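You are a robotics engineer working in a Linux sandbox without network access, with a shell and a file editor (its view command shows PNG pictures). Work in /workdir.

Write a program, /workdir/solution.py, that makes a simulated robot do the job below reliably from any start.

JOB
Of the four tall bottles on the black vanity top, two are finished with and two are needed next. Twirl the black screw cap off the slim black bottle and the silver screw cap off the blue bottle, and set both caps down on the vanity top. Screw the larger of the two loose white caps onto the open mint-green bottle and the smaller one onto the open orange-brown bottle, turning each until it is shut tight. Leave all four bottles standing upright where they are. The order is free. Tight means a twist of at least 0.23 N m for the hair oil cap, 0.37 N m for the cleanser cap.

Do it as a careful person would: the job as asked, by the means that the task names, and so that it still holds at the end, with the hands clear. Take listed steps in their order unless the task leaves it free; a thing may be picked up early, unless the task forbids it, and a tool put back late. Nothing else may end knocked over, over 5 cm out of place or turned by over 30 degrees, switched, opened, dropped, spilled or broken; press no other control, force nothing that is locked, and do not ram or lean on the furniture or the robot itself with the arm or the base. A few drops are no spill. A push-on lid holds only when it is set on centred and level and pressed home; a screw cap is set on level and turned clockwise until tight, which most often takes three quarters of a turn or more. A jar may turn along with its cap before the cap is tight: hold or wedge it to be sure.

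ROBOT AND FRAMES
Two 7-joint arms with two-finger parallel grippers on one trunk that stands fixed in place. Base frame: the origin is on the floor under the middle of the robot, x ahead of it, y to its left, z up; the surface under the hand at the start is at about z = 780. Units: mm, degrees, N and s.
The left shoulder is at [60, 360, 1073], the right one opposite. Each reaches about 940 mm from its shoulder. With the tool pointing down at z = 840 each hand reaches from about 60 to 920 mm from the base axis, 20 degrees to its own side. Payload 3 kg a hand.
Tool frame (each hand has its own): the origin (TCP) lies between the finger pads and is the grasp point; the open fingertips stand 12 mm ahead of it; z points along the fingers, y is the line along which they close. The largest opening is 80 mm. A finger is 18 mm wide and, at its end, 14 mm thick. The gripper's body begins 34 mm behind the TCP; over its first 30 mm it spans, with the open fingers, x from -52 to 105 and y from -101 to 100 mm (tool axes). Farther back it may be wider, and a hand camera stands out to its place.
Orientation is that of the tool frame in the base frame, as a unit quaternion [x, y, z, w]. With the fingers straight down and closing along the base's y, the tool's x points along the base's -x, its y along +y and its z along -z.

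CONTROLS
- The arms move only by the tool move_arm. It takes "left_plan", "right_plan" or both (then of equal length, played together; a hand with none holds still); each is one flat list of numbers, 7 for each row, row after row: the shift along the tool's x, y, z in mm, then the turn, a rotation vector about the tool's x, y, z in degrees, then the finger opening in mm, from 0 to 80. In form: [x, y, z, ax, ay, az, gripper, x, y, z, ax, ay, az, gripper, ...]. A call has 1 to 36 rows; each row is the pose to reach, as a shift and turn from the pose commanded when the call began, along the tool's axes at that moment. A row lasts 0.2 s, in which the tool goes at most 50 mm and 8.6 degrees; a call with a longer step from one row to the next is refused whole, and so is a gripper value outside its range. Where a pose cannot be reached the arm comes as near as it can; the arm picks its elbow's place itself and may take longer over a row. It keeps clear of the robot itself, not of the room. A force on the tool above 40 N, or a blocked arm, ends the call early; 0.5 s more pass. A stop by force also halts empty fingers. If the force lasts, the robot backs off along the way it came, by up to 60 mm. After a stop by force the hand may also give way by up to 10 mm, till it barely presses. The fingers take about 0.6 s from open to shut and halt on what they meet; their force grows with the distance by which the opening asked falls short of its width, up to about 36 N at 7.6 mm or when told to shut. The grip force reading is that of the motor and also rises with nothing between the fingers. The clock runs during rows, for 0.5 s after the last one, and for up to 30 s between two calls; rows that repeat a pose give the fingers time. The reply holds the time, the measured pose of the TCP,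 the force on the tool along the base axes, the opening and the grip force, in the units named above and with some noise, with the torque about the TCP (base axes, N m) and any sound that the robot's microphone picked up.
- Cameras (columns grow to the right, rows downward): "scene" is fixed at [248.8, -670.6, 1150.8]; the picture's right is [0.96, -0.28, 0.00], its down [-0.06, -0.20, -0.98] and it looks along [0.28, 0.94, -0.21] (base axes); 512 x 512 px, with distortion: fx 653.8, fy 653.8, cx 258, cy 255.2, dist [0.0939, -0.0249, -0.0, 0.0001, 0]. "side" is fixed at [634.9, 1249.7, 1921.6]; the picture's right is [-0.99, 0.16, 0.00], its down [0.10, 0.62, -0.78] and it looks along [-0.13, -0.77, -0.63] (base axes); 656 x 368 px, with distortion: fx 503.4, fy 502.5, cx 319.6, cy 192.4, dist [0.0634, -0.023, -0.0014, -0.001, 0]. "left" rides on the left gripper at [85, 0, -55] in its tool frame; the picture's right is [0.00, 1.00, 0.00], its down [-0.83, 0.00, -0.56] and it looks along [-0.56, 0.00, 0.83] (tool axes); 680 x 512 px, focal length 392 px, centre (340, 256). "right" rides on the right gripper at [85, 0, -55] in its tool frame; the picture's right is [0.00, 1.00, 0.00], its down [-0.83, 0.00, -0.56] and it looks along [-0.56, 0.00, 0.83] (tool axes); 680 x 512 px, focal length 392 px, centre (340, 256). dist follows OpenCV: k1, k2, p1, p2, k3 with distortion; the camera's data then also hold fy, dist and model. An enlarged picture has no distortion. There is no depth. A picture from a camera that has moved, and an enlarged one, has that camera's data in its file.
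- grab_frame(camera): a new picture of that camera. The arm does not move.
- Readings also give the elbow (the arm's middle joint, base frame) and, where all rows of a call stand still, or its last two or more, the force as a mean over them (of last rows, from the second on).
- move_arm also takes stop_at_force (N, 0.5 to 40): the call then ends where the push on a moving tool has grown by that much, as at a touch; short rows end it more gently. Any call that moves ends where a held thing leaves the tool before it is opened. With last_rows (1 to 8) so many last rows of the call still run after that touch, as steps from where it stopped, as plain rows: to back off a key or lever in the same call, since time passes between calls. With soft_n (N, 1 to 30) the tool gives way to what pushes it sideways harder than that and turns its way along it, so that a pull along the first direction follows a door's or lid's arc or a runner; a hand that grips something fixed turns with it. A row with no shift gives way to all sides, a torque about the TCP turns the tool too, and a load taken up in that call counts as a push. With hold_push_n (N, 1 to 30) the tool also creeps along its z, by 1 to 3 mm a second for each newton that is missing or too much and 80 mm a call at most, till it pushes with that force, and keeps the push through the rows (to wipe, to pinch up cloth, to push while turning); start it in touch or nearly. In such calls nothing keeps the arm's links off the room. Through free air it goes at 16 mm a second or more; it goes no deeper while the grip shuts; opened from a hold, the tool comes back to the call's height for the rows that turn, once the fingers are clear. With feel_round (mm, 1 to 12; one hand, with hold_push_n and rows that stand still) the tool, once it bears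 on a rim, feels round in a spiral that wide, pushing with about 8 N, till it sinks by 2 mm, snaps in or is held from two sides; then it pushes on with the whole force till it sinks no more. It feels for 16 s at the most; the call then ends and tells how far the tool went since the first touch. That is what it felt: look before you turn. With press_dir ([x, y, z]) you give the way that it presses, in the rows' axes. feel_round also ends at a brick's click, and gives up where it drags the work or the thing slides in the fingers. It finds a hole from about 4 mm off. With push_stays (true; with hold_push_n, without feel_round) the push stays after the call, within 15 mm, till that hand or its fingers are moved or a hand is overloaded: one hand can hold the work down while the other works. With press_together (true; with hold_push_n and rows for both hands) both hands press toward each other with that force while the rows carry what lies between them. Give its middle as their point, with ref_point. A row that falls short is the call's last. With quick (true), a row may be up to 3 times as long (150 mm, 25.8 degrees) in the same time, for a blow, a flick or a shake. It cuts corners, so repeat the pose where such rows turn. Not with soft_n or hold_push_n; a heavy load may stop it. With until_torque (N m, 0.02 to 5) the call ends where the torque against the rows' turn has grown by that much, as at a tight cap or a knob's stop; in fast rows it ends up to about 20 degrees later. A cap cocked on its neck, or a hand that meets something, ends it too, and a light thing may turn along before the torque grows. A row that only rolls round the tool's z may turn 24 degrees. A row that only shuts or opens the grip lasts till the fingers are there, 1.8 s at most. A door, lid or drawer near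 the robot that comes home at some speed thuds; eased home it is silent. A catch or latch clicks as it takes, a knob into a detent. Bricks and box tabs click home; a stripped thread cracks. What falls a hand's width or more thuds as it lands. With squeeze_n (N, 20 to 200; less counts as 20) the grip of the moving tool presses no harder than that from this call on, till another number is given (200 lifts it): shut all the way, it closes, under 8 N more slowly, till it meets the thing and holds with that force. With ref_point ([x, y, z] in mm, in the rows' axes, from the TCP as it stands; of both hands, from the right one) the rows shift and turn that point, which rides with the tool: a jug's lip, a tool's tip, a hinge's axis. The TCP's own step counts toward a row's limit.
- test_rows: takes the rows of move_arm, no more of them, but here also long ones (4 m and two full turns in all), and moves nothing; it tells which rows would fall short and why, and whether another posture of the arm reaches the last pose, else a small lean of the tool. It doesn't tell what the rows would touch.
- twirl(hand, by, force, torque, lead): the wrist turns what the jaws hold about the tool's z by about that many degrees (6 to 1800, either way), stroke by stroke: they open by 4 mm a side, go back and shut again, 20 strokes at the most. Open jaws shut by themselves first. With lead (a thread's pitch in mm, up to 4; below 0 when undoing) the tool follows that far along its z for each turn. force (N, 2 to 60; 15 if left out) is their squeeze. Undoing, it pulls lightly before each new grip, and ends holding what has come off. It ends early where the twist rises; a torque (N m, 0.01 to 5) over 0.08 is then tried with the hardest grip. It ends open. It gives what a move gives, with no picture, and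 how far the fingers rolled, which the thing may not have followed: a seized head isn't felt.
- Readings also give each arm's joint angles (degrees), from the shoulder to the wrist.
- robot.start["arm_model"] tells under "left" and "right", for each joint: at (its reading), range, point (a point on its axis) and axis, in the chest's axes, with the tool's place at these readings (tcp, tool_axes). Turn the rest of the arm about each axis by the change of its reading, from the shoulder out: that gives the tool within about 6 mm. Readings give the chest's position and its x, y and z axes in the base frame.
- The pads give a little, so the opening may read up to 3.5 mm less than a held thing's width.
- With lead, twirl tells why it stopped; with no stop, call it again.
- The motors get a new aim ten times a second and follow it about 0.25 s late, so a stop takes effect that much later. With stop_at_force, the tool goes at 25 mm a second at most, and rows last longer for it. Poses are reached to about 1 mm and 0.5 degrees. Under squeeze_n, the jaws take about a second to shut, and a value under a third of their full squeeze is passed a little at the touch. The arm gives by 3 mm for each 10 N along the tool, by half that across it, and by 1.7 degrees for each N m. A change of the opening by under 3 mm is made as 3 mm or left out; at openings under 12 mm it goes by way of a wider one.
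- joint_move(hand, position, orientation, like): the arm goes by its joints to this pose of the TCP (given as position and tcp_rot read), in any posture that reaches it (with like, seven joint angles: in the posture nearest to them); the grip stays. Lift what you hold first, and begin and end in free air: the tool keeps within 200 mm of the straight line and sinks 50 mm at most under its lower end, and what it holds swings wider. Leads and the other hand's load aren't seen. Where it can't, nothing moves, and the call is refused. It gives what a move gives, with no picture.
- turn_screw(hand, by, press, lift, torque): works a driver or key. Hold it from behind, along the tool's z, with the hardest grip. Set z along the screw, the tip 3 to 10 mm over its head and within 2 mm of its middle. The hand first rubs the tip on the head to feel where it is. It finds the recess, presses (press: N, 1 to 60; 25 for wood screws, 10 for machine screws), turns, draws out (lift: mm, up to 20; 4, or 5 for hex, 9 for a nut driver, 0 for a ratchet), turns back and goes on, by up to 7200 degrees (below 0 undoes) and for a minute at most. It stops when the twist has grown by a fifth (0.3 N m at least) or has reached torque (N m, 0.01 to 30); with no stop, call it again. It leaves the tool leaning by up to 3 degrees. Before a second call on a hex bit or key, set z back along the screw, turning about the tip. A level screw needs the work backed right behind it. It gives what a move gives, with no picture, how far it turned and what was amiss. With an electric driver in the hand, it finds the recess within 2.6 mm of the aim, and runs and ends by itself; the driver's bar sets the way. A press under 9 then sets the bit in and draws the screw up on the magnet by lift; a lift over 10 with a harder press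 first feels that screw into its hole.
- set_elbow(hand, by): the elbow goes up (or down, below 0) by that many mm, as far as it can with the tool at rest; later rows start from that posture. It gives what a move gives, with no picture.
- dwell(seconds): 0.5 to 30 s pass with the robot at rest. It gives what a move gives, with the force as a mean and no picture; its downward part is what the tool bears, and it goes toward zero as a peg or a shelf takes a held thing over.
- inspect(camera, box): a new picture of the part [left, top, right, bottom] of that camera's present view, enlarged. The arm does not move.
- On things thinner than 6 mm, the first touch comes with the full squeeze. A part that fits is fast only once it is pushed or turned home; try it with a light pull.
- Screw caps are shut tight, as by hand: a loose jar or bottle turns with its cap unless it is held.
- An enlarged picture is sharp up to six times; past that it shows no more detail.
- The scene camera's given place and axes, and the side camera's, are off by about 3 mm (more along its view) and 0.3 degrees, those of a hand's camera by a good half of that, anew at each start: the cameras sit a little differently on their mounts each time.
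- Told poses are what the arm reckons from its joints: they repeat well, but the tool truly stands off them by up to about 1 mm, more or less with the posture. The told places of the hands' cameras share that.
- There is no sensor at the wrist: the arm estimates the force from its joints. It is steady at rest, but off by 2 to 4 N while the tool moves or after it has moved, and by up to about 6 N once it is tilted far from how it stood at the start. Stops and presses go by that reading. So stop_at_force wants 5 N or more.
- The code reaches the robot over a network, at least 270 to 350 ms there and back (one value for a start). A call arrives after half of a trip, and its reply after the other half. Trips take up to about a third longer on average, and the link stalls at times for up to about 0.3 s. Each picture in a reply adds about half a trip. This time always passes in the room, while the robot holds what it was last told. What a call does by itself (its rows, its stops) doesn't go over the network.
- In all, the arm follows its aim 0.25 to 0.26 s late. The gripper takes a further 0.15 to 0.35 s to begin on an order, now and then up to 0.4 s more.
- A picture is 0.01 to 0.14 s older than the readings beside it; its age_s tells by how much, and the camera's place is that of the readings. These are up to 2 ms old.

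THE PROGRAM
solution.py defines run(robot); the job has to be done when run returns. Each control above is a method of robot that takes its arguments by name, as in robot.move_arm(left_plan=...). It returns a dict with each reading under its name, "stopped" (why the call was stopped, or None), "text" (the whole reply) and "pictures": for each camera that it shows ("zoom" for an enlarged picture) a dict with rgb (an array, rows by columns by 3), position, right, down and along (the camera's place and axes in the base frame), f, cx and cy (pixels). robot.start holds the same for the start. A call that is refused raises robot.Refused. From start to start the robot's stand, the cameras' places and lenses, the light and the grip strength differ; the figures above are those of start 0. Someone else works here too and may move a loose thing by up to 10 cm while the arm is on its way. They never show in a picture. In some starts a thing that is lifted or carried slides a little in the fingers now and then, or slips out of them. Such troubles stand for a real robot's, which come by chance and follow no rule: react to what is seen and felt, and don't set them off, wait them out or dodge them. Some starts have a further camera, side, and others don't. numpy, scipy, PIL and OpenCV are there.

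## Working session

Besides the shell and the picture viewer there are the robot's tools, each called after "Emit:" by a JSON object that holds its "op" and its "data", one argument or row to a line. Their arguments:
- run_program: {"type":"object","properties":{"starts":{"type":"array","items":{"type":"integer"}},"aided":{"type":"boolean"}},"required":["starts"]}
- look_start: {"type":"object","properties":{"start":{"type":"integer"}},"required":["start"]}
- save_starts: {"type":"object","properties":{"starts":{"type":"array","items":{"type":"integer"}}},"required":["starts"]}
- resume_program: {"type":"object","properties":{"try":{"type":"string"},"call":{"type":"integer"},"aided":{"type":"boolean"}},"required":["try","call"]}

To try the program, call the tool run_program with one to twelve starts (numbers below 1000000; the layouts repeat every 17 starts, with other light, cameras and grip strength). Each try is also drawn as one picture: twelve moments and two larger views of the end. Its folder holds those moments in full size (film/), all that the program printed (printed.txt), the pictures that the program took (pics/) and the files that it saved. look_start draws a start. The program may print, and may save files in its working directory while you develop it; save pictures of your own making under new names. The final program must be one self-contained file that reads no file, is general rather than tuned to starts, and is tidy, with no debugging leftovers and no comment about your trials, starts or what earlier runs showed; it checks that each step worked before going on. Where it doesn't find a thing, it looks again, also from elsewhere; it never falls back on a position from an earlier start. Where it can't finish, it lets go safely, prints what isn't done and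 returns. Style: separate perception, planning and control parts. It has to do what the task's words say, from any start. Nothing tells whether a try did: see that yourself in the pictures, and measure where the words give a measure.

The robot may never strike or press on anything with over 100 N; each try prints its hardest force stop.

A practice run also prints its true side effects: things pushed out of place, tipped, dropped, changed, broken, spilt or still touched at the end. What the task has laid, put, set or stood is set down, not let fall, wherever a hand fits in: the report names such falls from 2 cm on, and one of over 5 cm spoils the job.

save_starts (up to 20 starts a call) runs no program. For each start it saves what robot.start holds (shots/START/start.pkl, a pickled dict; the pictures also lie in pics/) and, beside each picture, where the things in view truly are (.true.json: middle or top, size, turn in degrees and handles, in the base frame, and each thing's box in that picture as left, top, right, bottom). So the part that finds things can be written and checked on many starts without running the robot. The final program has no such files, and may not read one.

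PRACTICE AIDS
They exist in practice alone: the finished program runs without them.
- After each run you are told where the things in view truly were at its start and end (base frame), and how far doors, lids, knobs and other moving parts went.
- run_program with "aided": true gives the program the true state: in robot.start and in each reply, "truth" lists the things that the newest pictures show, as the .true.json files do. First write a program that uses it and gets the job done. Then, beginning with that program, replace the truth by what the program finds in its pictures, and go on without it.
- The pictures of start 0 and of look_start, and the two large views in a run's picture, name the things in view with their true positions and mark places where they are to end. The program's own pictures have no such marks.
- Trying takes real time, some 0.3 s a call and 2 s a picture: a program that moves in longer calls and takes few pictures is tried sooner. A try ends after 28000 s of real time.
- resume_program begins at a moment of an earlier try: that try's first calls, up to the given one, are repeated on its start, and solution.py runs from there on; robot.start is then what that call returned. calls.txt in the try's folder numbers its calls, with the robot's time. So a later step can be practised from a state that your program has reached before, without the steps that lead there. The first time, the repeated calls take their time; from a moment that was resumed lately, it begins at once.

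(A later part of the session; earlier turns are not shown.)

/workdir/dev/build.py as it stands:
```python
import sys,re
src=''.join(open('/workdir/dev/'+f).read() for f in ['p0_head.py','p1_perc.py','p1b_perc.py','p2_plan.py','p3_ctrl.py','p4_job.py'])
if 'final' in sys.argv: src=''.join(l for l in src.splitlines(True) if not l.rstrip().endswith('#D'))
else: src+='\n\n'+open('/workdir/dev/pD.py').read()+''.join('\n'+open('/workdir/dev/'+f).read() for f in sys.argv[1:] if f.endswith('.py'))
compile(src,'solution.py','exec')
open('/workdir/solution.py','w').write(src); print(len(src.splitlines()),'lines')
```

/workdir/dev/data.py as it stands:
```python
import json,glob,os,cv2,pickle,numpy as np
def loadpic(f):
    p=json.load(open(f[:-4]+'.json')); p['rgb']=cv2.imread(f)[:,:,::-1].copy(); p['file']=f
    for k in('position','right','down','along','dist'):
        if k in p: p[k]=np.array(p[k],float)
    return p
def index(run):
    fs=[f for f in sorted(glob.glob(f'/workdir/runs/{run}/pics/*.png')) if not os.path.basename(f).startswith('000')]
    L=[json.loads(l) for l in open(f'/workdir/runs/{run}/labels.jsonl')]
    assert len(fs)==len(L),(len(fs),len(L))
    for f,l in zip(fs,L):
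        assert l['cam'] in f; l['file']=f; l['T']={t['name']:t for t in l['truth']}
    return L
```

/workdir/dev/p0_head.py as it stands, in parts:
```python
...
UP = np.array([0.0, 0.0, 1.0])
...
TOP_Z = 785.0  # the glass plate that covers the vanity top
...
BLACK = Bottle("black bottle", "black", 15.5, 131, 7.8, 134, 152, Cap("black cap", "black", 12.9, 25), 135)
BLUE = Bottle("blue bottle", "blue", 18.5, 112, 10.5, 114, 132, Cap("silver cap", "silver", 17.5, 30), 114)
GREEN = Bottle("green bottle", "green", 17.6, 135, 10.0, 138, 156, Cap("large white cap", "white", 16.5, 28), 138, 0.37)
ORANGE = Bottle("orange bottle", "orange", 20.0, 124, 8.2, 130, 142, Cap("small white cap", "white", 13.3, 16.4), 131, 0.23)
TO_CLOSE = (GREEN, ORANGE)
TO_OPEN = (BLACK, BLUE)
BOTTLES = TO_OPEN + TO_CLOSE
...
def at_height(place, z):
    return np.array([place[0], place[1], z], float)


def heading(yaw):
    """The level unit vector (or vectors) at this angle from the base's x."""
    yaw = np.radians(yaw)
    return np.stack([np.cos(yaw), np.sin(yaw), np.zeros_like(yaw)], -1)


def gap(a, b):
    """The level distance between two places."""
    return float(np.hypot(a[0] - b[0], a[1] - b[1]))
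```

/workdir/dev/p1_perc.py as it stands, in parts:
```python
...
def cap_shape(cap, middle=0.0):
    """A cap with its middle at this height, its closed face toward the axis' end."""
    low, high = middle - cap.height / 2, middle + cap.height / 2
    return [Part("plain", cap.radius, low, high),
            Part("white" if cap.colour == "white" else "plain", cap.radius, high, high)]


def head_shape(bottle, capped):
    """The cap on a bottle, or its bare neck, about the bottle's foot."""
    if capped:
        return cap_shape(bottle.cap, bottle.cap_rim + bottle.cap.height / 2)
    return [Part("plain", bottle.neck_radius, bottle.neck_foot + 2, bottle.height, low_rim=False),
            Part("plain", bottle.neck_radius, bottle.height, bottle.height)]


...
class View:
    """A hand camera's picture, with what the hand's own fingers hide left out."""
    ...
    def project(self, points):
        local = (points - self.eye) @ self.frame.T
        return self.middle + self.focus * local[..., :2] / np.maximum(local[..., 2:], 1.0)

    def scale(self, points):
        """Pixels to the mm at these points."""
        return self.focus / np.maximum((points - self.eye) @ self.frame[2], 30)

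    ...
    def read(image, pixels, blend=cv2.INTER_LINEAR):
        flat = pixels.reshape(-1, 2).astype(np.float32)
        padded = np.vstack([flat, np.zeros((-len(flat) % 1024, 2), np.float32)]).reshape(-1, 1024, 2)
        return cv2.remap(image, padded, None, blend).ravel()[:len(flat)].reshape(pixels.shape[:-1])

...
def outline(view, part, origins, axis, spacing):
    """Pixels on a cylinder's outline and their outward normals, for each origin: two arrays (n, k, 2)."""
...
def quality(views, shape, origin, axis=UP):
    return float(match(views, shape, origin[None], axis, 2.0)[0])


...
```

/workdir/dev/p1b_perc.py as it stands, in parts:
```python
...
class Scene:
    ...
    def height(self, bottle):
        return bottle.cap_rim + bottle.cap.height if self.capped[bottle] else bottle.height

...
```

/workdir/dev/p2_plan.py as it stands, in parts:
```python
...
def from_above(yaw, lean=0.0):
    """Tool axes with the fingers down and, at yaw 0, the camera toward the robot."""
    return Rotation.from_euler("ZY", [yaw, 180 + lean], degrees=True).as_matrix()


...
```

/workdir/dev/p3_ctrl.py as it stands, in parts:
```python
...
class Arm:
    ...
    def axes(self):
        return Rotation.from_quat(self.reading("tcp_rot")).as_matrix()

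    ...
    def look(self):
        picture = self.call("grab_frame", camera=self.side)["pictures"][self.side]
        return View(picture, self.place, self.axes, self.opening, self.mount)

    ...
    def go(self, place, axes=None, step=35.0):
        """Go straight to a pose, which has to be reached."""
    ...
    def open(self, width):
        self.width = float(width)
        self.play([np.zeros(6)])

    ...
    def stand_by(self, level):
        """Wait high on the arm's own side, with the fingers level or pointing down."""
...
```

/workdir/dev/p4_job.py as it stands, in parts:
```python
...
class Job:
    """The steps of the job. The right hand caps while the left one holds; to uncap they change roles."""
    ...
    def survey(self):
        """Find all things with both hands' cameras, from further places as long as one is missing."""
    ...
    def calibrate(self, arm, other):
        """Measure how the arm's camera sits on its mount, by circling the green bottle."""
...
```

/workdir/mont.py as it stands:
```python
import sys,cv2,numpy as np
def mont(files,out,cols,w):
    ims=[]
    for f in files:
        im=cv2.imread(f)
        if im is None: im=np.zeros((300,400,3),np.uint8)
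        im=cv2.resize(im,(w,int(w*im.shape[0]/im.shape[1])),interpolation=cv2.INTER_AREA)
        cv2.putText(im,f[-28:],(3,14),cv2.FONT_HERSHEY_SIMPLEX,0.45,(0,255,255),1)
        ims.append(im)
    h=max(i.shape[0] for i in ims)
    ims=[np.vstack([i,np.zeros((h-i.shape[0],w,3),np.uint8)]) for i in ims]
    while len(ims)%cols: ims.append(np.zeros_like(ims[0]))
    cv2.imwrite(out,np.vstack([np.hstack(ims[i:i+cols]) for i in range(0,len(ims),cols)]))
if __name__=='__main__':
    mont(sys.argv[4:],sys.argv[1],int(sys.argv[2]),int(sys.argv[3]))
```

```bash
cd /workdir/runs/007_start5; head -20 printed.txt; head -170 log.txt | cut -c1-230
```

```text
Looking again: the top of the green bottle is not seen over the holding hand.
Looking again: the top of the green bottle is not seen over the holding hand.
While clearing the hands: the large white cap is not seen where it was set down.
Looking again: there is no room to take the large white cap.
Looking again: the large white cap is no longer where it was.
Looking again: there is no room to take the large white cap.
Looking again: the top of the orange bottle is not seen over the holding hand.
While clearing the hands: the small white cap did not meet the vanity top.
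While clearing the hands: the small white cap did not meet the vanity top.
While clearing the hands: the small white cap did not meet the vanity top.
Looking again: the small white cap is not seen.
While clearing the hands: the right arm was stopped: stopped in row 9 (right hand): the force on the tool passed its limit at 40 N (the readings are from after the stop); the commanded pose is now the measured one.
While clearing the hands: the small white cap did not meet the vanity top.
While clearing the hands: the small white cap did not meet the vanity top.
Looking again: the small white cap is not seen.
While clearing the hands: the small white cap did not meet the vanity top.
While clearing the hands: the right arm did not reach its pose.
While clearing the hands: the right arm did not reach its pose.
Looking again: the small white cap is not seen.
MOVED 256 hair oil cap [549.0, -196.0, 802.0] [548.0, -197.0, 798.0] 29
# 1 ['survey', 'recover'] move_arm left {}  [ 469.5  150.2 1128.8] o 79.9 0.2 F [-0.  0. -0.] Tz -0.08 q [129.   3.  68.  25.] t 1.7
# 2 ['survey', 'recover'] move_arm right {}  [ 469.1 -150.1 1130.2] o 79.9 0.0 F [ 1. -1.  0.] Tz -0.04 q [128.   5.  69.  24.] t 3.9
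# 3 ['survey', 'recover'] look left
# 4 ['survey', 'recover'] look right
   global black bottle [626.56 193.83 785.  ] 0.82
   bottle black bottle [4.56 0.83]
   global blue bottle [630.17  62.21 785.  ] 0.79
   bottle blue bottle [ 5.17 -0.79]
   global green bottle [633.1  -68.38 785.  ] 0.9
   bottle green bottle [ 4.1  -1.38]
   global orange bottle [ 636.83 -198.3   785.  ] 0.71
   bottle orange bottle [ 3.83 -1.3 ]
   global large white cap [542.25 -71.82 799.  ] 0.95
   cap large white cap [ 3.25 -1.82]
   global small white cap [ 545.6  -201.56  793.2 ] 0.9
   cap small white cap [ 2.6  -1.56]
# 5 ['stand_by', 'calibrate'] move_arm right {}  [ 521.5 -319.9 1129.9] o 79.9 0.1 F [1. 0. 0.] Tz -0.03 q [128.   1.  69.   4.] t 12.9
# 6 ['calibrate', 'take_roles'] move_arm left {}  [ 633.7  -68.8 1090.7] o 79.9 0.1 F [-0. -1. -1.] Tz 0.08 q [70. -8. 79. 42.] t 15.4
# 7 ['calibrate', 'take_roles'] look left
# 8 ['calibrate', 'take_roles'] move_arm left {}  [632.9 -68.9 991.3] o 79.9 0.1 F [-1.  1.  0.] Tz -0.02 q [82. -6. 64. 72.] t 17.6
# 9 ['calibrate', 'take_roles'] look left
# 10 ['calibrate', 'take_roles'] move_arm left {}  [632.9 -68.4 990.6] o 79.9 0.1 F [ 0.  2. -1.] Tz -0.02 q [ 81. -17.  66. -33.] t 21.9
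# 11 ['calibrate', 'take_roles'] look left
# 12 ['calibrate', 'take_roles'] move_arm left {}  [633.7 -67.2 991. ] o 79.9 0.0 F [1. 0. 0.] Tz 0.03 q [  80.  -28.   69. -127.] t 25.9
# 13 ['calibrate', 'take_roles'] look left
# 14 ['calibrate', 'take_roles'] move_arm left {}  [ 603.1  -69.4 1060.9] o 79.9 0.1 F [ 1.  0. -1.] Tz -0.04 q [ 83. -16.  72. -42.] t 29.6
# 15 ['calibrate', 'take_roles'] move_arm left {}  [ 573.7  -69.9 1129.9] o 79.9 0.0 F [ 1.  0. -1.] Tz -0.11 q [82. -7. 78. 44.] t 32.8
   calibrate left [-1.66 -0.07  2.2   0.06  0.26  0.01] 0.74 [0.99 0.22]
# 16 ['stand_by', 'calibrate'] move_arm left {}  [ 522.   320.2 1131.5] o 79.9 0.0 F [ 1.  0. -1.] Tz -0.03 q [128.   0.  69.   4.] t 36.4
# 17 ['calibrate', 'take_roles'] move_arm right {}  [ 629.   -67.7 1092. ] o 79.9 0.1 F [ 0. -1.  0.] Tz -0.04 q [95. -4. 69. 28.] t 39.6
# 18 ['calibrate', 'take_roles'] look right
# 19 ['calibrate', 'take_roles'] move_arm right {}  [630.5 -66.3 990.6] o 79.9 0.3 F [ 1. -2.  1.] Tz 0.0 q [103.  -4.  57.  58.] t 41.8
# 20 ['calibrate', 'take_roles'] look right
# 21 ['calibrate', 'take_roles'] move_arm right {}  [629.6 -67.3 990.8] o 79.9 0.0 F [ 1. -2. -1.] Tz -0.02 q [103. -11.  58. -48.] t 46.9
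# 22 ['calibrate', 'take_roles'] look right
# 23 ['calibrate', 'take_roles'] move_arm right {}  [629.6 -65.8 990.8] o 79.9 0.0 F [ 1. -1. -1.] Tz 0.0 q [ 103.  -18.   58. -142.] t 51.0
# 24 ['calibrate', 'take_roles'] look right
# 25 ['calibrate', 'take_roles'] move_arm right {}  [ 598.8  -67.3 1063.3] o 79.9 0.0 F [ 1. -0. -0.] Tz 0.03 q [105.  -7.  64. -54.] t 54.8
# 26 ['calibrate', 'take_roles'] move_arm right {}  [ 570.5  -68.8 1129.3] o 79.9 0.1 F [ 1. -1. -1.] Tz -0.01 q [103.  -2.  72.  31.] t 58.0
   calibrate right [ 0.39  0.99  0.65 -0.13  0.26 -0.  ] 0.77 [-0.3   0.34]
# 27 ['stand_by', 'take_roles'] move_arm left {}  [ 520.2  319.5 1130.2] o 79.9 0.1 F [ 0.  1. -2.] Tz -0.07 q [132. -55.  82.  -4.] t 61.4
# 28 ['stand_by', 'take_roles'] move_arm left {}  [ 519.8  320.5 1129.2] o 79.9 0.2 F [-1.  2. -2.] Tz -0.25 q [153. -99.  70. -44.] t 64.3
# 29 ['pick', 'close_bottle'] move_arm right {}  [ 542.1  -71.2 1020. ] o 57.0 0.0 F [ 2. -0.  0.] Tz -0.06 q [120.  -3.  55.  32.] t 65.9
# 30 ['pick', 'close_bottle'] move_arm right {}  [ 542.4  -71.2 1020.2] o 57.0 0.0 F [ 2. -0.  0.] Tz -0.05 q [120.  -3.  55.  32.] t 66.9
# 31 ['pick', 'close_bottle'] look right
   locate 4 [539.75 -70.49 799.  ] 0.97
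   cap large white cap [ 0.75 -0.49]
# 32 ['pick', 'close_bottle'] move_arm right {}  [539.7 -70.5 924.6] o 57.0 0.0 F [-1. -1.  1.] Tz 0.03 q [124.  -8.  42.  35.] t 68.9
# 33 ['pick', 'close_bottle'] look right
   locate 4 [539.49 -70.64 799.  ] 0.96
   cap large white cap [ 0.49 -0.64]
# 34 ['pick', 'close_bottle'] move_arm right {}  [540.1 -70.3 850.4] o 57.0 0.1 F [-1. -2. -0.] Tz -0.01 q [125. -15.  34.  40.] t 70.8
# 35 ['pick', 'close_bottle'] look right
   locate 4 [539.19 -70.49 799.  ] 0.79
   cap large white cap [ 0.19 -0.49]
# 36 ['pick', 'close_bottle'] move_arm right {'stop_at_force': 8}  [539.3 -70.8 804.9] o 57.0 0.1 F [ 1. -2.  1.] Tz 0.1 q [124. -18.  29.  42.] t 74.2
# 37 ['pick', 'close_bottle'] look right
   locate 4 [538.57 -70.63 799.  ] 0.68
   cap large white cap [-0.43 -0.63]
# 38 ['shut', 'pick'] move_arm right {'squeeze_n': 200}  [539.3 -70.9 805.1] o 32.9 23.2 F [ 1. -2.  1.] Tz 0.09 q [124. -18.  29.  42.] t 76.7
# 39 ['pick', 'close_bottle'] look right
   in_hand large white cap [-2.27 -0.05  9.47  0.69] 0.66 (array([ 0.3 , -0.11,  6.1 ]), 0)
# 40 ['rise', 'pick'] move_arm right {}  [539.2 -70.7 835. ] o 32.9 22.7 F [ 0. -1. -2.] Tz -0.07 q [125. -16.  32.  41.] t 79.0
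# 41 ['rise', 'pick'] move_arm right {}  [ 539.2  -71.9 1004.6] o 32.9 23.2 F [ 1. -1. -0.] Tz -0.05 q [121.  -3.  53.  32.] t 81.2
# 42 ['close_bottle', 'do'] move_arm right {}  [ 628.8  -66.2 1006. ] o 32.9 22.6 F [-0. -1. -2.] Tz -0.02 q [102.  -9.  59.  31.] t 82.8
# 43 ['hold', 'close_bottle'] move_arm left {}  [ 504.8  124.  1059.8] o 79.9 0.0 F [-1.  2. -1.] Tz -0.52 q [ 147. -104.   78.  -34.] t 84.8
# 44 ['hold', 'close_bottle'] move_arm left {}  [478.8 -70.1 990.1] o 79.9 0.1 F [-1.  2. -1.] Tz -0.38 q [ 132. -120.   87.  -34.] t 86.8
# 45 ['hold', 'close_bottle'] look left
   locate 4 [629.89 -66.04 785.  ] 0.91
   hold green bottle 0 [0.89 0.96]
# 46 ['hold', 'close_bottle'] move_arm left {}  [529.3 -68.7 860.5] o 79.9 0.1 F [-1.  1.  0.] Tz -0.49 q [ 121. -133.   93.  -28.] t 89.7
# 47 ['hold', 'close_bottle'] look left
   locate 4 [630.09 -66.16 785.  ] 0.91
   hold green bottle 1 [1.09 0.84]
# 48 ['hold', 'close_bottle'] move_arm left {}  [585.3 -66.5 859.3] o 79.9 0.0 F [-1.  1. -0.] Tz -0.3 q [ 115. -137.   87.  -29.] t 91.9
# 49 ['hold', 'close_bottle'] look left
   locate 4 [630.85 -66.27 785.  ] 0.9
   hold green bottle 2 [1.85 0.73]
# 50 ['hold', 'close_bottle'] move_arm left {}  [631.2 -66.6 859.9] o 79.9 0.0 F [-1.  2. -0.] Tz -0.34 q [ 108. -140.   83.  -32.] t 93.8
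# 51 ['hold', 'close_bottle'] look left
   locate 4 [631.36 -66.31 785.  ] 0.68
   hold green bottle 3 [2.36 0.69]
# 52 ['hold', 'close_bottle'] move_arm left {}  [631.  -66.7 860.3] o 79.9 0.0 F [-1.  2. -0.] Tz -0.35 q [ 108. -140.   83.  -32.] t 95.3
# 53 ['shut', 'hold'] move_arm left {'squeeze_n': 200}  [631.1 -66.3 860.2] o 33.3 22.8 F [-1.  1. -1.] Tz -0.27 q [ 108. -140.   83.  -32.] t 97.3
# 54 ['sight', 'close_bottle'] move_arm right {}  [ 631.5  -66.4 1006.3] o 32.9 22.6 F [ 2. -1. -1.] Tz 0.11 q [102. -11.  59.   2.] t 98.9
# 55 ['sight', 'close_bottle'] look right
# 56 ['sight', 'close_bottle'] move_arm right {}  [ 631.1  -66.  1005.7] o 32.9 23.2 F [ 0. -2.  1.] Tz 0.01 q [ 102.  -21.   61. -111.] t 103.7
# 57 ['sight', 'close_bottle'] look right
   in_hand large white cap [ 8.32  0.16  4.73 42.94] 0.44 (array([ 0.76, -0.43,  5.71]), 0)
   sight green bottle [628.7  -66.97 785.  ] [628.72 -66.97 785.  ] [631.1 -66.3 860.2] [ 0.51 -0.08 -0.61  0.   -0.    0.  ] 0.43 [-0.28  0.03]
# 58 ['clear_hands', 'recover'] move_arm right {}  [ 630.7  -66.  1006.5] o 32.9 22.5 F [ 1. -0. -1.] Tz -0.03 q [102.  -8.  59.  31.] t 109.3
# 59 ['open', 'let_go'] move_arm left {}  [631.2 -66.3 860.2] o 79.9 0.0 F [-0.  1. -1.] Tz -0.19 q [ 108. -140.   83.  -32.] t 111.3
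# 60 ['let_go', 'clear_hands'] move_arm left {}  [531.  -68.6 860.7] o 79.9 0.0 F [-0.  1. -1.] Tz -0.39 q [ 121. -133.   93.  -28.] t 113.3
# 61 ['let_go', 'clear_hands'] move_arm left {}  [481.3 -69.8 989.6] o 79.9 0.1 F [ 0.  0. -1.] Tz -0.39 q [ 132. -120.   87.  -34.] t 114.9
# 62 ['let_go', 'clear_hands'] move_arm left {}  [ 505.9  125.6 1060.5] o 79.9 0.1 F [ 0.  1. -1.] Tz -0.26 q [ 147. -105.   77.  -34.] t 116.9
# 63 ['stand_by', 'let_go'] move_arm left {}  [ 519.3  320.  1129.7] o 79.9 0.0 F [-1.  0. -1.] Tz -0.24 q [153. -98.  70. -44.] t 118.9
# 64 ['set_down', 'clear_hands'] move_arm right {}  [ 543.4  -68.8 1006.7] o 32.9 23.1 F [ 0. -0. -2.] Tz -0.01 q [119.  -3.  55.  32.] t 120.5
# 65 ['set_down', 'clear_hands'] move_arm right {}  [543.9 -67.6 833.1] o 32.9 23.1 F [ 0. -2.  1.] Tz 0.04 q [123. -16.  34.  40.] t 122.7
# 66 ['set_down', 'clear_hands'] look right
   in_hand large white cap [ 8.63  0.3   4.86 42.71] 0.76 (array([0.79, 0.63, 6.11]), 1)
# 67 ['lower', 'set_down'] move_arm right {'stop_at_force': 6.0} stopped in row 11 (right hand): the force on the tool changed by as much as was asked; the commanded pose now lies on the row's line, as far along as the tool got [5
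   set_down large white cap True [544.  -67.6 804.9] [543.18 -68.52 808.49] ([543.0, -67.0, 827.0], 1)
# 68 ['open', 'set_down'] move_arm right {}  [544.  -67.6 804.8] o 57.0 0.0 F [ 3. -2.  0.] Tz -0.04 q [122. -18.  31.  42.] t 127.6
# 69 ['rise', 'set_down'] move_arm right {}  [543.2 -67.7 834.9] o 57.0 0.0 F [ 1. -1. -1.] Tz -0.14 q [123. -15.  34.  40.] t 129.2
# 70 ['rise', 'set_down'] move_arm right {}  [ 542.5  -68.2 1005.3] o 57.0 0.1 F [ 2. -0.  0.] Tz 0.01 q [119.  -4.  54.  32.] t 131.4
# 71 ['set_down', 'clear_hands'] look right
   locate 4 [544.43 -67.91 799.  ] 0.98
   cap large white cap [ 1.43 -0.91]
# 72 ['stand_by', 'survey'] move_arm left {}  [ 519.5  320.3 1130.5] o 79.9 0.0 F [-2.  1. -2.] Tz -0.22 q [132. -55.  82.  -4.] t 134.9
# 73 ['stand_by', 'survey'] move_arm left {}  [ 520.6  319.7 1130. ] o 79.9 0.0 F [ 2.  0. -1.] Tz 0.06 q [128.   1.  69.   4.] t 138.1
# 74 ['survey', 'recover'] move_arm right {}  [ 470.2 -151.3 1129.1] o 57.0 0.0 F [ 3.  1. -0.] Tz -0.02 q [129.   7.  68.  21.] t 139.9
# 75 ['survey', 'recover'] move_arm left {}  [ 468.9  150.1 1129.4] o 79.9 0.1 F [ 1.  1. -1.] Tz 0.08 q [129.   5.  69.  23.] t 141.9
# 76 ['survey', 'recover'] look left
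# 77 ['survey', 'recover'] look right
   locate 4 [623.41 192.85 785.  ] 0.85
   bottle black bottle [ 1.41 -0.15]
   is_capped black bottle 0.65 -0.04
   locate 4 [627.22  63.08 785.  ] 0.82
   bottle blue bottle [2.22 0.08]
   is_capped blue bottle 0.65 -0.01
   locate 4 [631.15 -66.54 785.  ] 0.9
   bottle green bottle [2.15 0.46]
   is_capped green bottle 0.1 0.69
   locate 4 [ 635.25 -196.35  785.  ] 0.74
   bottle orange bottle [2.25 0.65]
   is_capped orange bottle -0.02 0.16
   locate 4 [545.21 -67.17 799.  ] 0.95
   cap large white cap [ 2.21 -0.17]
   locate 4 [ 543.79 -199.58  793.2 ] 0.9
   cap small white cap [0.79 0.42]
# 78 ['stand_by', 'take_roles'] move_arm left {}  [ 521.3  320.3 1130.9] o 79.9 0.0 F [ 0.  1. -1.] Tz -0.21 q [128.   1.  69.   4.] t 145.3
# 79 ['stand_by', 'take_roles'] move_arm left {}  [ 519.9  319.4 1130.4] o 79.9 0.1 F [-1.  2. -1.] Tz -0.12 q [132. -55.  82.  -4.] t 148.3
# 80 ['stand_by', 'take_roles'] move_arm left {}  [ 519.7  319.7 1129.6] o 79.9 0.0 F [-1.  2. -1.] Tz -0.33 q [153. -99.  71. -44.] t 151.3
# 81 ['pick', 'close_bottle'] move_arm right {}  [ 545.   -67.9 1020. ] o 57.0 0.1 F [ 1. -4.  0.] Tz -0.04 q [118.  -4.  55.  33.] t 153.1
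# 82 ['pick', 'close_bottle'] move_arm right {}  [ 545.8  -67.  1019.7] o 57.0 0.1 F [ 1. -3.  0.] Tz -0.06 q [118.  -4.  55.  33.] t 154.1
# 83 ['pick', 'close_bottle'] look right
   locate 4 [544.02 -67.62 799.  ] 0.97
   cap large white cap [ 1.02 -0.62]
# 84 ['pick', 'close_bottle'] move_arm right {}  [542.6 -67.8 925.1] o 57.0 0.0 F [ 0. -1.  1.] Tz 0.07 q [123.  -9.  43.  36.] t 156.0
# 85 ['pick', 'close_bottle'] look right
   locate 4 [544.04 -67.75 799.  ] 0.95
   cap large white cap [ 1.04 -0.75]
# 86 ['pick', 'close_bottle'] move_arm right {}  [544.6 -67.4 850.4] o 57.0 0.1 F [ 0. -0.  0.] Tz 0.03 q [123. -16.  35.  41.] t 158.0
# 87 ['pick', 'close_bottle'] look right
   locate 4 [543.5 -67.7 799. ] 0.78
   cap large white cap [ 0.5 -0.7]
# 88 ['pick', 'close_bottle'] move_arm right {'stop_at_force': 8}  [543.1 -67.9 804.9] o 57.0 0.0 F [ 1. -1. -0.] Tz 0.05 q [123. -20.  30.  44.] t 161.3
# 89 ['pick', 'close_bottle'] look right
   locate 4 [543.39 -67.64 799.  ] 0.67
   cap large white cap [ 0.39 -0.64]
# 90 ['shut', 'pick'] move_arm right {'squeeze_n': 200}  [542.9 -67.8 804.7] o 32.6 23.5 F [ 1. -1. -0.] Tz 0.02 q [123. -20.  30.  44.] t 163.9
# 91 ['pick', 'close_bottle'] look right
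   in_hand large white cap [-3.63  0.57  9.18  1.11] 0.58 (array([-0.12,  0.83,  5.7 ]), 0)
# 92 ['rise', 'pick'] move_arm right {}  [543.3 -68.1 834.5] o 32.6 23.4 F [ 1. -1. -1.] Tz -0.06 q [124. -17.  33.  42.] t 166.1
# 93 ['rise', 'pick'] move_arm right {}  [ 543.4  -68.8 1005.8] o 32.6 23.2 F [ 3. -1. -1.] Tz 0.0 q [120.  -4.  54.  33.] t 168.3
# 94 ['close_bottle', 'do'] move_arm right {}  [ 631.3  -65.8 1004.4] o 32.6 22.5 F [-1. -1. -1.] Tz -0.06 q [102. -10.  59.  32.] t 169.9
# 95 ['hold', 'close_bottle'] move_arm left {}  [ 505.8  123.6 1059.8] o 79.9 0.1 F [-1.  2. -1.] Tz -0.48 q [ 147. -104.   77.  -34.] t 171.9
# 96 ['hold', 'close_bottle'] move_arm left {}  [479.8 -69.3 990.1] o 79.9 0.0 F [-0.  1. -0.] Tz -0.43 q [ 132. -120.   86.  -33.] t 174.1
# 97 ['hold', 'close_bottle'] look left
   locate 4 [630.01 -66.2  785.  ] 0.91
   hold green bottle 0 [1.01 0.8 ]
# 98 ['hold', 'close_bottle'] move_arm left {}  [530.3 -69.4 860.6] o 79.9 0.0 F [-2.  1. -1.] Tz -0.32 q [ 121. -132.   93.  -28.] t 177.0
# 99 ['hold', 'close_bottle'] look left
   locate 4 [630.12 -66.28 785.  ] 0.9
   hold green bottle 1 [1.12 0.72]
# 100 ['hold', 'close_bottle'] move_arm left {}  [585.3 -67.5 859.8] o 79.9 0.1 F [-1.  1. -1.] Tz -0.4 q [ 115. -136.   87.  -30.] t 179.2
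# 101 ['hold', 'close_bottle'] look left
   locate 4 [631.01 -66.14 785.  ] 0.88
   hold green bottle 2 [2.01 0.86]
# 102 ['hold', 'close_bottle'] move_arm left {}  [630.7 -66.1 859.5] o 79.9 0.1 F [-2.  1.  0.] Tz -0.29 q [ 108. -139.   82.  -31.] t 181.1
```

View /workdir/runs/007_start5/film.png

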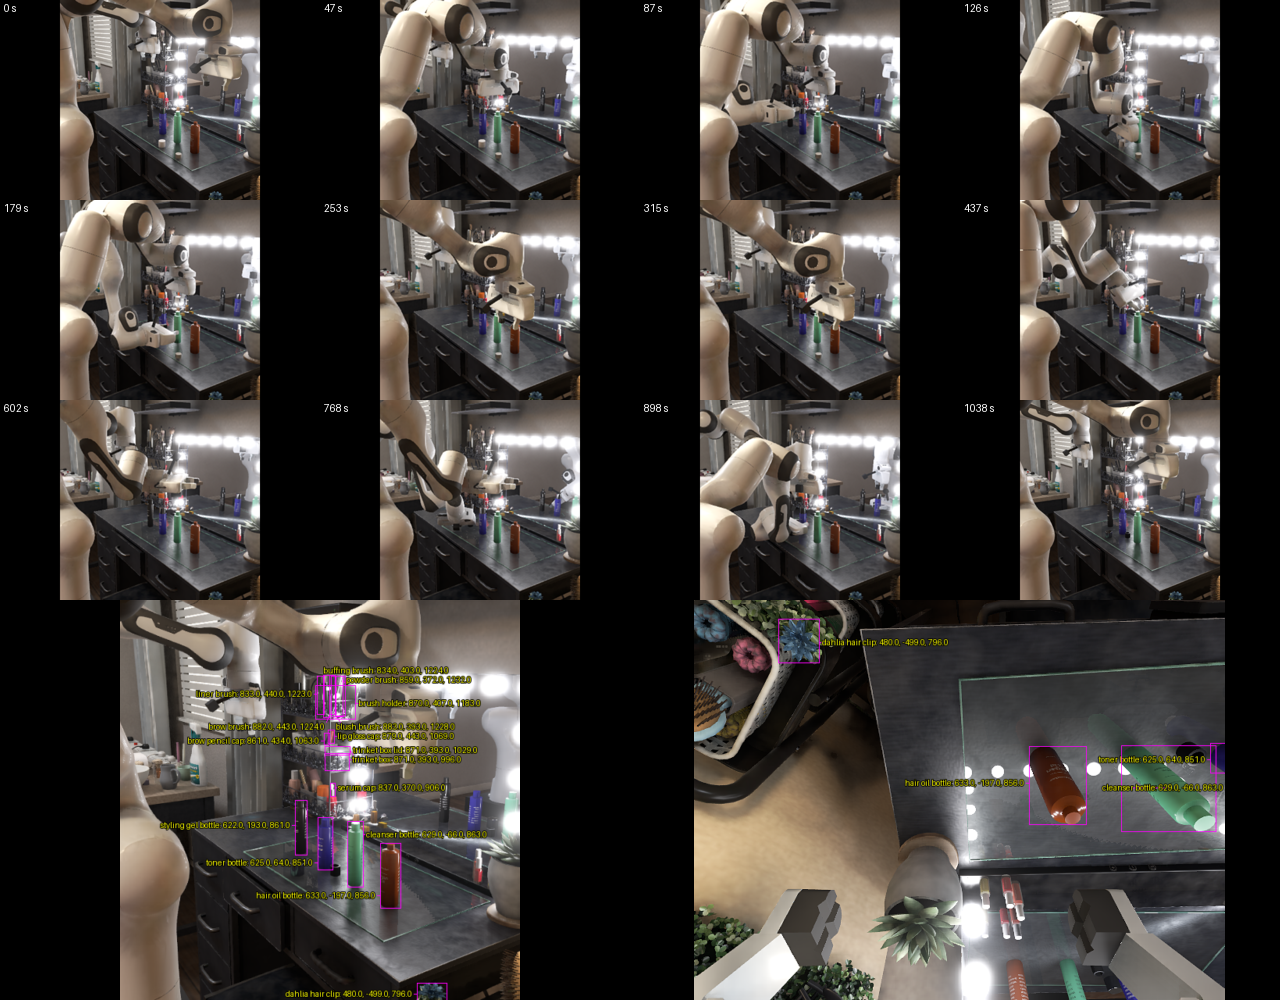

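```bash
cd /workdir/dev; cat > tl.py <<'E'
import sys,time,os
_src=''.join(open('/workdir/dev/'+f).read() for f in ['p0_head.py','p1_perc.py','p1b_perc.py','p2_plan.py'])
exec(''.join(l for l in _src.splitlines(True) if not l.rstrip().endswith('#D')))
from data import *
np.set_printoptions(precision=2,suppress=True,linewidth=200)
NM={BLACK:'styling gel',BLUE:'toner',GREEN:'cleanser',ORANGE:'hair oil'}
BY={v:k for k,v in NM.items()}
def view(l,mount=None):
    p,q,o=l['pose'][l['cam']]; return View(loadpic(l['file']),np.array(p),Rotation.from_quat(q).as_matrix(),o,l.get('mount',np.zeros(6)) if mount is None else mount)
def draw(v,items,at=None,r=50,size=400):
    im=np.ascontiguousarray((255*(v.rgb/255)**.7).astype('u1')[:,:,::-1]); im[v.open==0]=im[v.open==0]*[1,.6,.6]
    c=np.array([340,256.]); k=1
    if at is not None:
        c=v.project(at); k=size/2/(r*v.scale(at))
        im=cv2.warpAffine(im,np.array([[k,0,size/2-k*c[0]],[0,k,size/2-k*c[1]]]),(size,size),flags=cv2.INTER_CUBIC)
    for j,(shape,o,a) in enumerate(items):
        for part in shape:
            for px in outline(v,part,o,a,2)[0][0]:
                if at is not None: px=(px-c)*k+size/2
                cv2.circle(im,tuple(np.round(px*16).astype(int)),16,[(0,0,255),(0,255,255),(255,0,255)][j%3],-1,cv2.LINE_AA,4)
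    return im
def sheet(ims,cols,out='/workdir/v/a.png'):
    ims=list(ims)
    while len(ims)%cols: ims.append(np.zeros_like(ims[0]))
    cv2.imwrite(out,np.vstack([np.hstack(ims[i:i+cols]) for i in range(0,len(ims),cols)]))
def T(l,nm): return np.array(l['T'][nm]['centre'])
E
cat > t4.py <<'E'
from tl import *
L=index('007_start5'); N={l['n']:l for l in L}
print([(l['n'],l['tag']) for l in L if l['tag'] in('sight','set_down','unscrew')])
ims=[]
for n in (39,55,57,66):
    l=N[n]; v=view(l); c=v.tcp+v.axes@[0,0,6]; ims.append(draw(v,[(cap_shape(GREEN.cap),c,UP)],c,32))
S=[l for l in L if l['tag']=='sight']
for l in S[:2]+S[4:10]:
    v=view(l); b=min(BOTTLES,key=lambda b:gap(T(l,NM[b]+' bottle'),v.tcp)); f=at_height(T(l,NM[b]+' bottle'),TOP_Z)
    ims.append(draw(v,[(head_shape(b,b in TO_OPEN),f,UP)],f+(b.height-5)*UP,35)); print(quality([v],head_shape(b,b in TO_OPEN),f))
sheet(ims,4)
E
python3 t4.py
```

```text
[(55, 'sight'), (57, 'sight'), (66, 'set_down'), (71, 'set_down'), (107, 'sight'), (109, 'sight'), (118, 'set_down'), (123, 'set_down'), (199, 'sight'), (201, 'sight'), (211, 'set_down'), (217, 'set_down'), (223, 'set_down'), (233, 'set_down'), (239, 'set_down'), (245, 'set_down'), (256, 'set_down'), (262, 'set_down'), (268, 'set_down'), (274, 'set_down'), (280, 'set_down'), (286, 'set_down'), (306, 'sight'), (308, 'sight'), (337, 'sight'), (339, 'sight'), (345, 'unscrew'), (354, 'set_down'), (360, 'set_down'), (366, 'set_down'), (372, 'set_down'), (378, 'set_down'), (384, 'set_down'), (390, 'set_down'), (396, 'set_down'), (402, 'set_down'), (408, 'set_down'), (414, 'set_down'), (420, 'set_down'), (426, 'set_down'), (441, 'sight'), (443, 'sight'), (477, 'sight'), (479, 'sight'), (512, 'sight'), (514, 'sight'), (521, 'unscrew'), (530, 'set_down'), (535, 'set_down')]
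0.5962161482065071
0.4322294492568937
0.3172004535097378
0.4488429673277415
0.8019859860666007
0.7727932992657742
0.773379712048564
0.777158451909397
```

View /workdir/v/a.png

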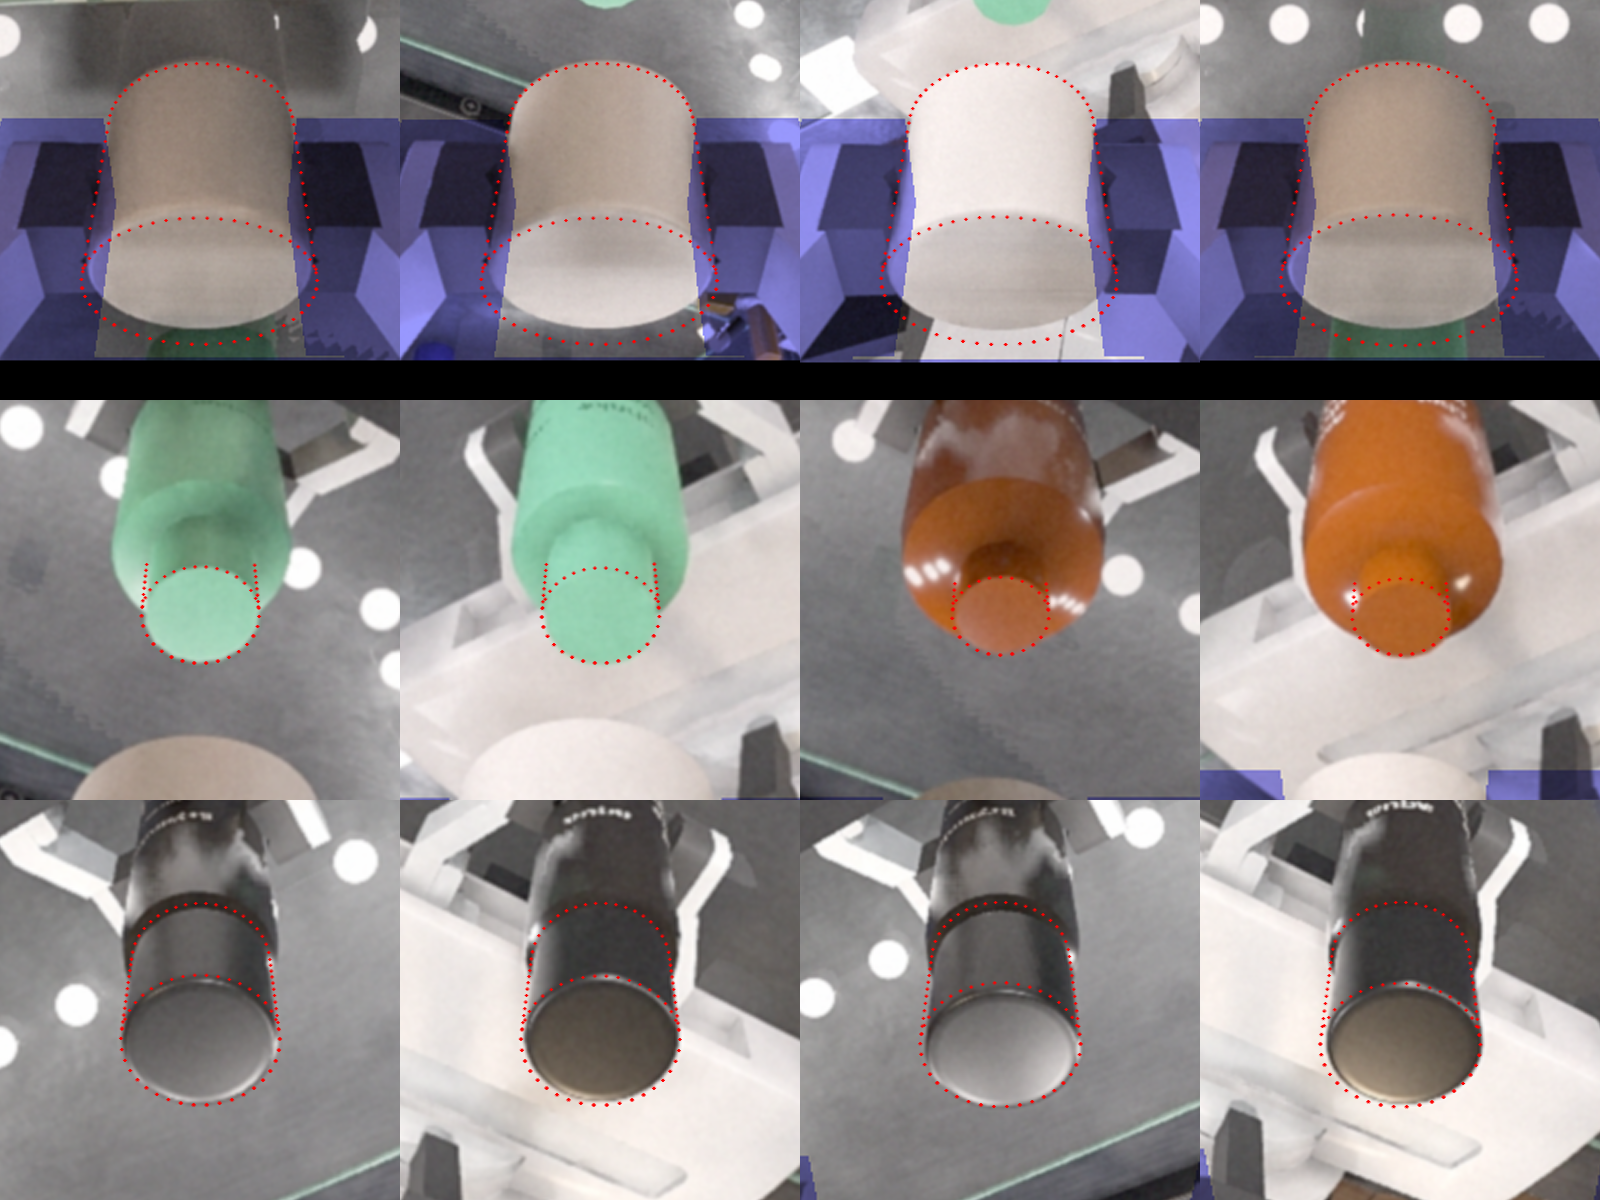

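```bash
cd /workdir/dev; cat > x1.py <<'E'
def run(robot):
    job = Job(robot); job.survey(); job.calibrate(job.right, job.left)
    arm = job.right; out = []
    def zoom(at, r, tag):
        v = arm.look(); c = v.project(at); h = r * v.scale(at)
        z = robot.inspect(camera=arm.side, box=[int(c[0]-h), int(c[1]-h), int(c[0]+h), int(c[1]+h)])['pictures']['zoom']
        out.append((tag, z, arm.place, arm.axes, arm.mount))
    job.left.stand_by(False); arm.stand_by(True)
    for b in BOTTLES[::-1]:
        f = job.scene.feet[b]; top = job.scene.height(b)
        p = at_height(f, TOP_Z + top - 60) - 150 * heading(0); p[1] = max(p[1], -120)
        arm.go(at_height(p, 1060), from_above(180, 90)); arm.go(p, from_above(180, 100))
        zoom(f + (top - 18) * UP, 32, b.name)
        if b in TO_CLOSE:
            m = job.scene.lies[b.cap].middle; p = at_height(m, 850) - 90 * heading(0); p[1] = max(p[1], -120)
            arm.go(p, from_above(180, 90)); zoom(m, 25, b.cap.name)
        arm.go(at_height(p, 1060))
    import pickle; pickle.dump((out, job.scene.feet[GREEN], {b.name: f for b, f in job.scene.feet.items()}, {c.name: l.middle for c, l in job.scene.lies.items()}), open('zooms.pkl', 'wb'))
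E
python3 build.py x1.py
```

```text
1196 lines
```

Emit:
{"op": "run_program", "data": {
  "starts": [0],
  "aided": true
}}

```text
start 0: the program crashed; ended at 68 s after 39 calls; force stops 0; side effects: none; picture: runs/008_start0/film.png
truly, at the start (base frame, mm): styling gel bottle middle [556.0, 278.0, 861.0], turned -85.0 degrees; toner bottle middle [569.0, 148.0, 851.0], turned -85.0 degrees; cleanser bottle middle [581.0, 19.0, 863.0], turned -85.0 degrees; hair oil bottle middle [594.0, -111.0, 856.0], turned -85.0 degrees; styling gel cap middle [556.0, 278.0, 932.0], turned -85.0 degrees; toner cap middle [569.0, 148.0, 914.0], turned -85.0 degrees; hair oil cap middle [504.0, -120.0, 793.0], turned -85.0 degrees; cleanser cap middle [492.0, 9.0, 799.0], turned -85.0 degrees; potted succulent middle [805.0, -276.0, 880.0], turned -85.0 degrees; glass plate middle [612.0, 82.0, 782.0], turned -83.0 degrees; cherry lip oil cap middle [834.0, -129.0, 848.0], turned -85.0 degrees; coral lip oil cap middle [849.0, -110.0, 861.0], turned -85.0 degrees; lemon lip oil cap middle [839.0, -169.0, 847.0], turned -85.0 degrees; buffing brush middle [754.0, 501.0, 1224.0], turned -85.0 degrees; powder brush middle [782.0, 472.0, 1232.0], turned -84.0 degrees; cherry lip oil bottle middle [834.0, -129.0, 825.0], turned -85.0 degrees
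truly, at the end (base frame, mm): styling gel bottle middle [556.0, 278.0, 861.0], turned -85.0 degrees; toner bottle middle [569.0, 148.0, 851.0], turned -85.0 degrees; cleanser bottle middle [581.0, 19.0, 863.0], turned -85.0 degrees; hair oil bottle middle [594.0, -111.0, 856.0], turned -85.0 degrees; styling gel cap middle [556.0, 278.0, 932.0], turned -85.0 degrees; toner cap middle [569.0, 148.0, 914.0], turned -85.0 degrees; buffing brush middle [754.0, 501.0, 1224.0], turned -85.0 degrees; powder brush middle [782.0, 472.0, 1232.0], turned -84.0 degrees; liner brush middle [751.0, 538.0, 1223.0], turned -85.0 degrees; brush holder middle [791.0, 507.0, 1183.0], turned -85.0 degrees; trinket box lid middle [792.0, 493.0, 1029.0], turned to -0.0 degrees (shut 0.0, open 95.0); brow pencil cap middle [779.0, 534.0, 1063.0], turned -84.0 degrees; blush brush middle [804.0, 495.0, 1228.0], turned -85.0 degrees; trinket box middle [792.0, 493.0, 996.0], turned -85.0 degrees; eyeshadow brush middle [775.0, 544.0, 1238.0], turned -85.0 degrees; serum cap middle [759.0, 468.0, 906.0], turned -85.0 degrees
truly, parts that move: trinket box lid turns from 0 (shut) to 95 (open) degrees: -0 at the start, -0 to -0 on the way, -0 at the end; wide vanity drawer slides from 0 (shut) to 281 (open) mm: 24 at the start, 24 to 24 on the way, 24 at the end; mirror dimmer key slides from 0 (shut) to 2 (open) mm: -0 at the start, -0 to -0 on the way, -0 at the end; mirror power key slides from 0 (shut) to 2 (open) mm: -0 at the start, -0 to -0 on the way, -0 at the end; mirror colour key slides from 0 (shut) to 2 (open) mm: -0 at the start, -0 to -0 on the way, -0 at the end; claw clip jaw turns from 0 (shut) to 38 (open) degrees: -0 at the start, -0 to -0 on the way, -0 at the end;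 end vanity drawer slides from 0 (shut) to 281 (open) mm: 0 at the start, 0 to 0 on the way, 0 at the end; blush palette lid turns from 0 (shut) to 130 (open) degrees: -0 at the start, -0 to -0 on the way, -0 at the end
Traceback (most recent call last):
  File "solution.py", line 1190, in run
    arm.go(at_height(p, 1060), from_above(180, 90)); arm.go(p, from_above(180, 100))
    ~~~~~~^^^^^^^^^^^^^^^^^^^^^^^^^^^^^^^^^^^^^^^^^
  File "solution.py", line 708, in go
    raise Setback(f"the {self.side} arm did not reach its pose")
<run_path>.Setback: the right arm did not reach its pose
```

```bash
cd /workdir/runs/008_start0; ls pics | grep -i zoom; tail -3 log.txt | cut -c1-200; cat pics/*zoom*.json | head -c 600; cd /workdir; python3 mont.py v/a.png 4 480 runs/008_start0/pics/*zoom*.png
```

```text
026_zoom.json
026_zoom.png
029_zoom.json
029_zoom.png
036_zoom.json
036_zoom.png
039_zoom.json
039_zoom.png
045_zoom.json
045_zoom.png
# 32 ['zoom', 'run'] look right
# 33 ['run', '<module>'] move_arm right {}  [ 417.9  148.5 1060. ] o 80.1 0.0 F [ 1.  1. -0.] Tz 0.45 q [ 125. -123.  103.  -42.] t 64.3
# 34 ['run', '<module>'] move_arm right {}  [ 241.4 -102.9 1059.9] o 80.1 0.1 F [-0. -0. -0.] Tz 0.53 q [174. -83.  91. -37.] t 68.2
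{"position": [374.1, -110.7, 941.2], "right": [0.0012, -1.0, -0.0004], "down": [-0.4084, -0.0001, -0.9128], "along": [0.9128, 0.0012, -0.4084], "f": 1671.7, "cx": 340.0, "cy": 733.9, "age_s": 0.042}{"position": [360.3, -120.2, 934.7], "right": [0.0013, -1.0, -0.0049], "down": [-0.5643, 0.0032, -0.8256], "along": [0.8256, 0.0039, -0.5643], "f": 2006.0, "cx": 340.0, "cy": -112.6, "age_s": 0.033}{"position": [363.6, 17.9, 955.0], "right": [0.0042, -1.0, 0.0011], "down": [-0.4107, -0.0028, -0.9117], "along": [0.9117, 0.0034, -0.4107], "f": 1671.7, "cx": 340.0, "cy": 742.4, "age_s": 0.029}{"positio
```

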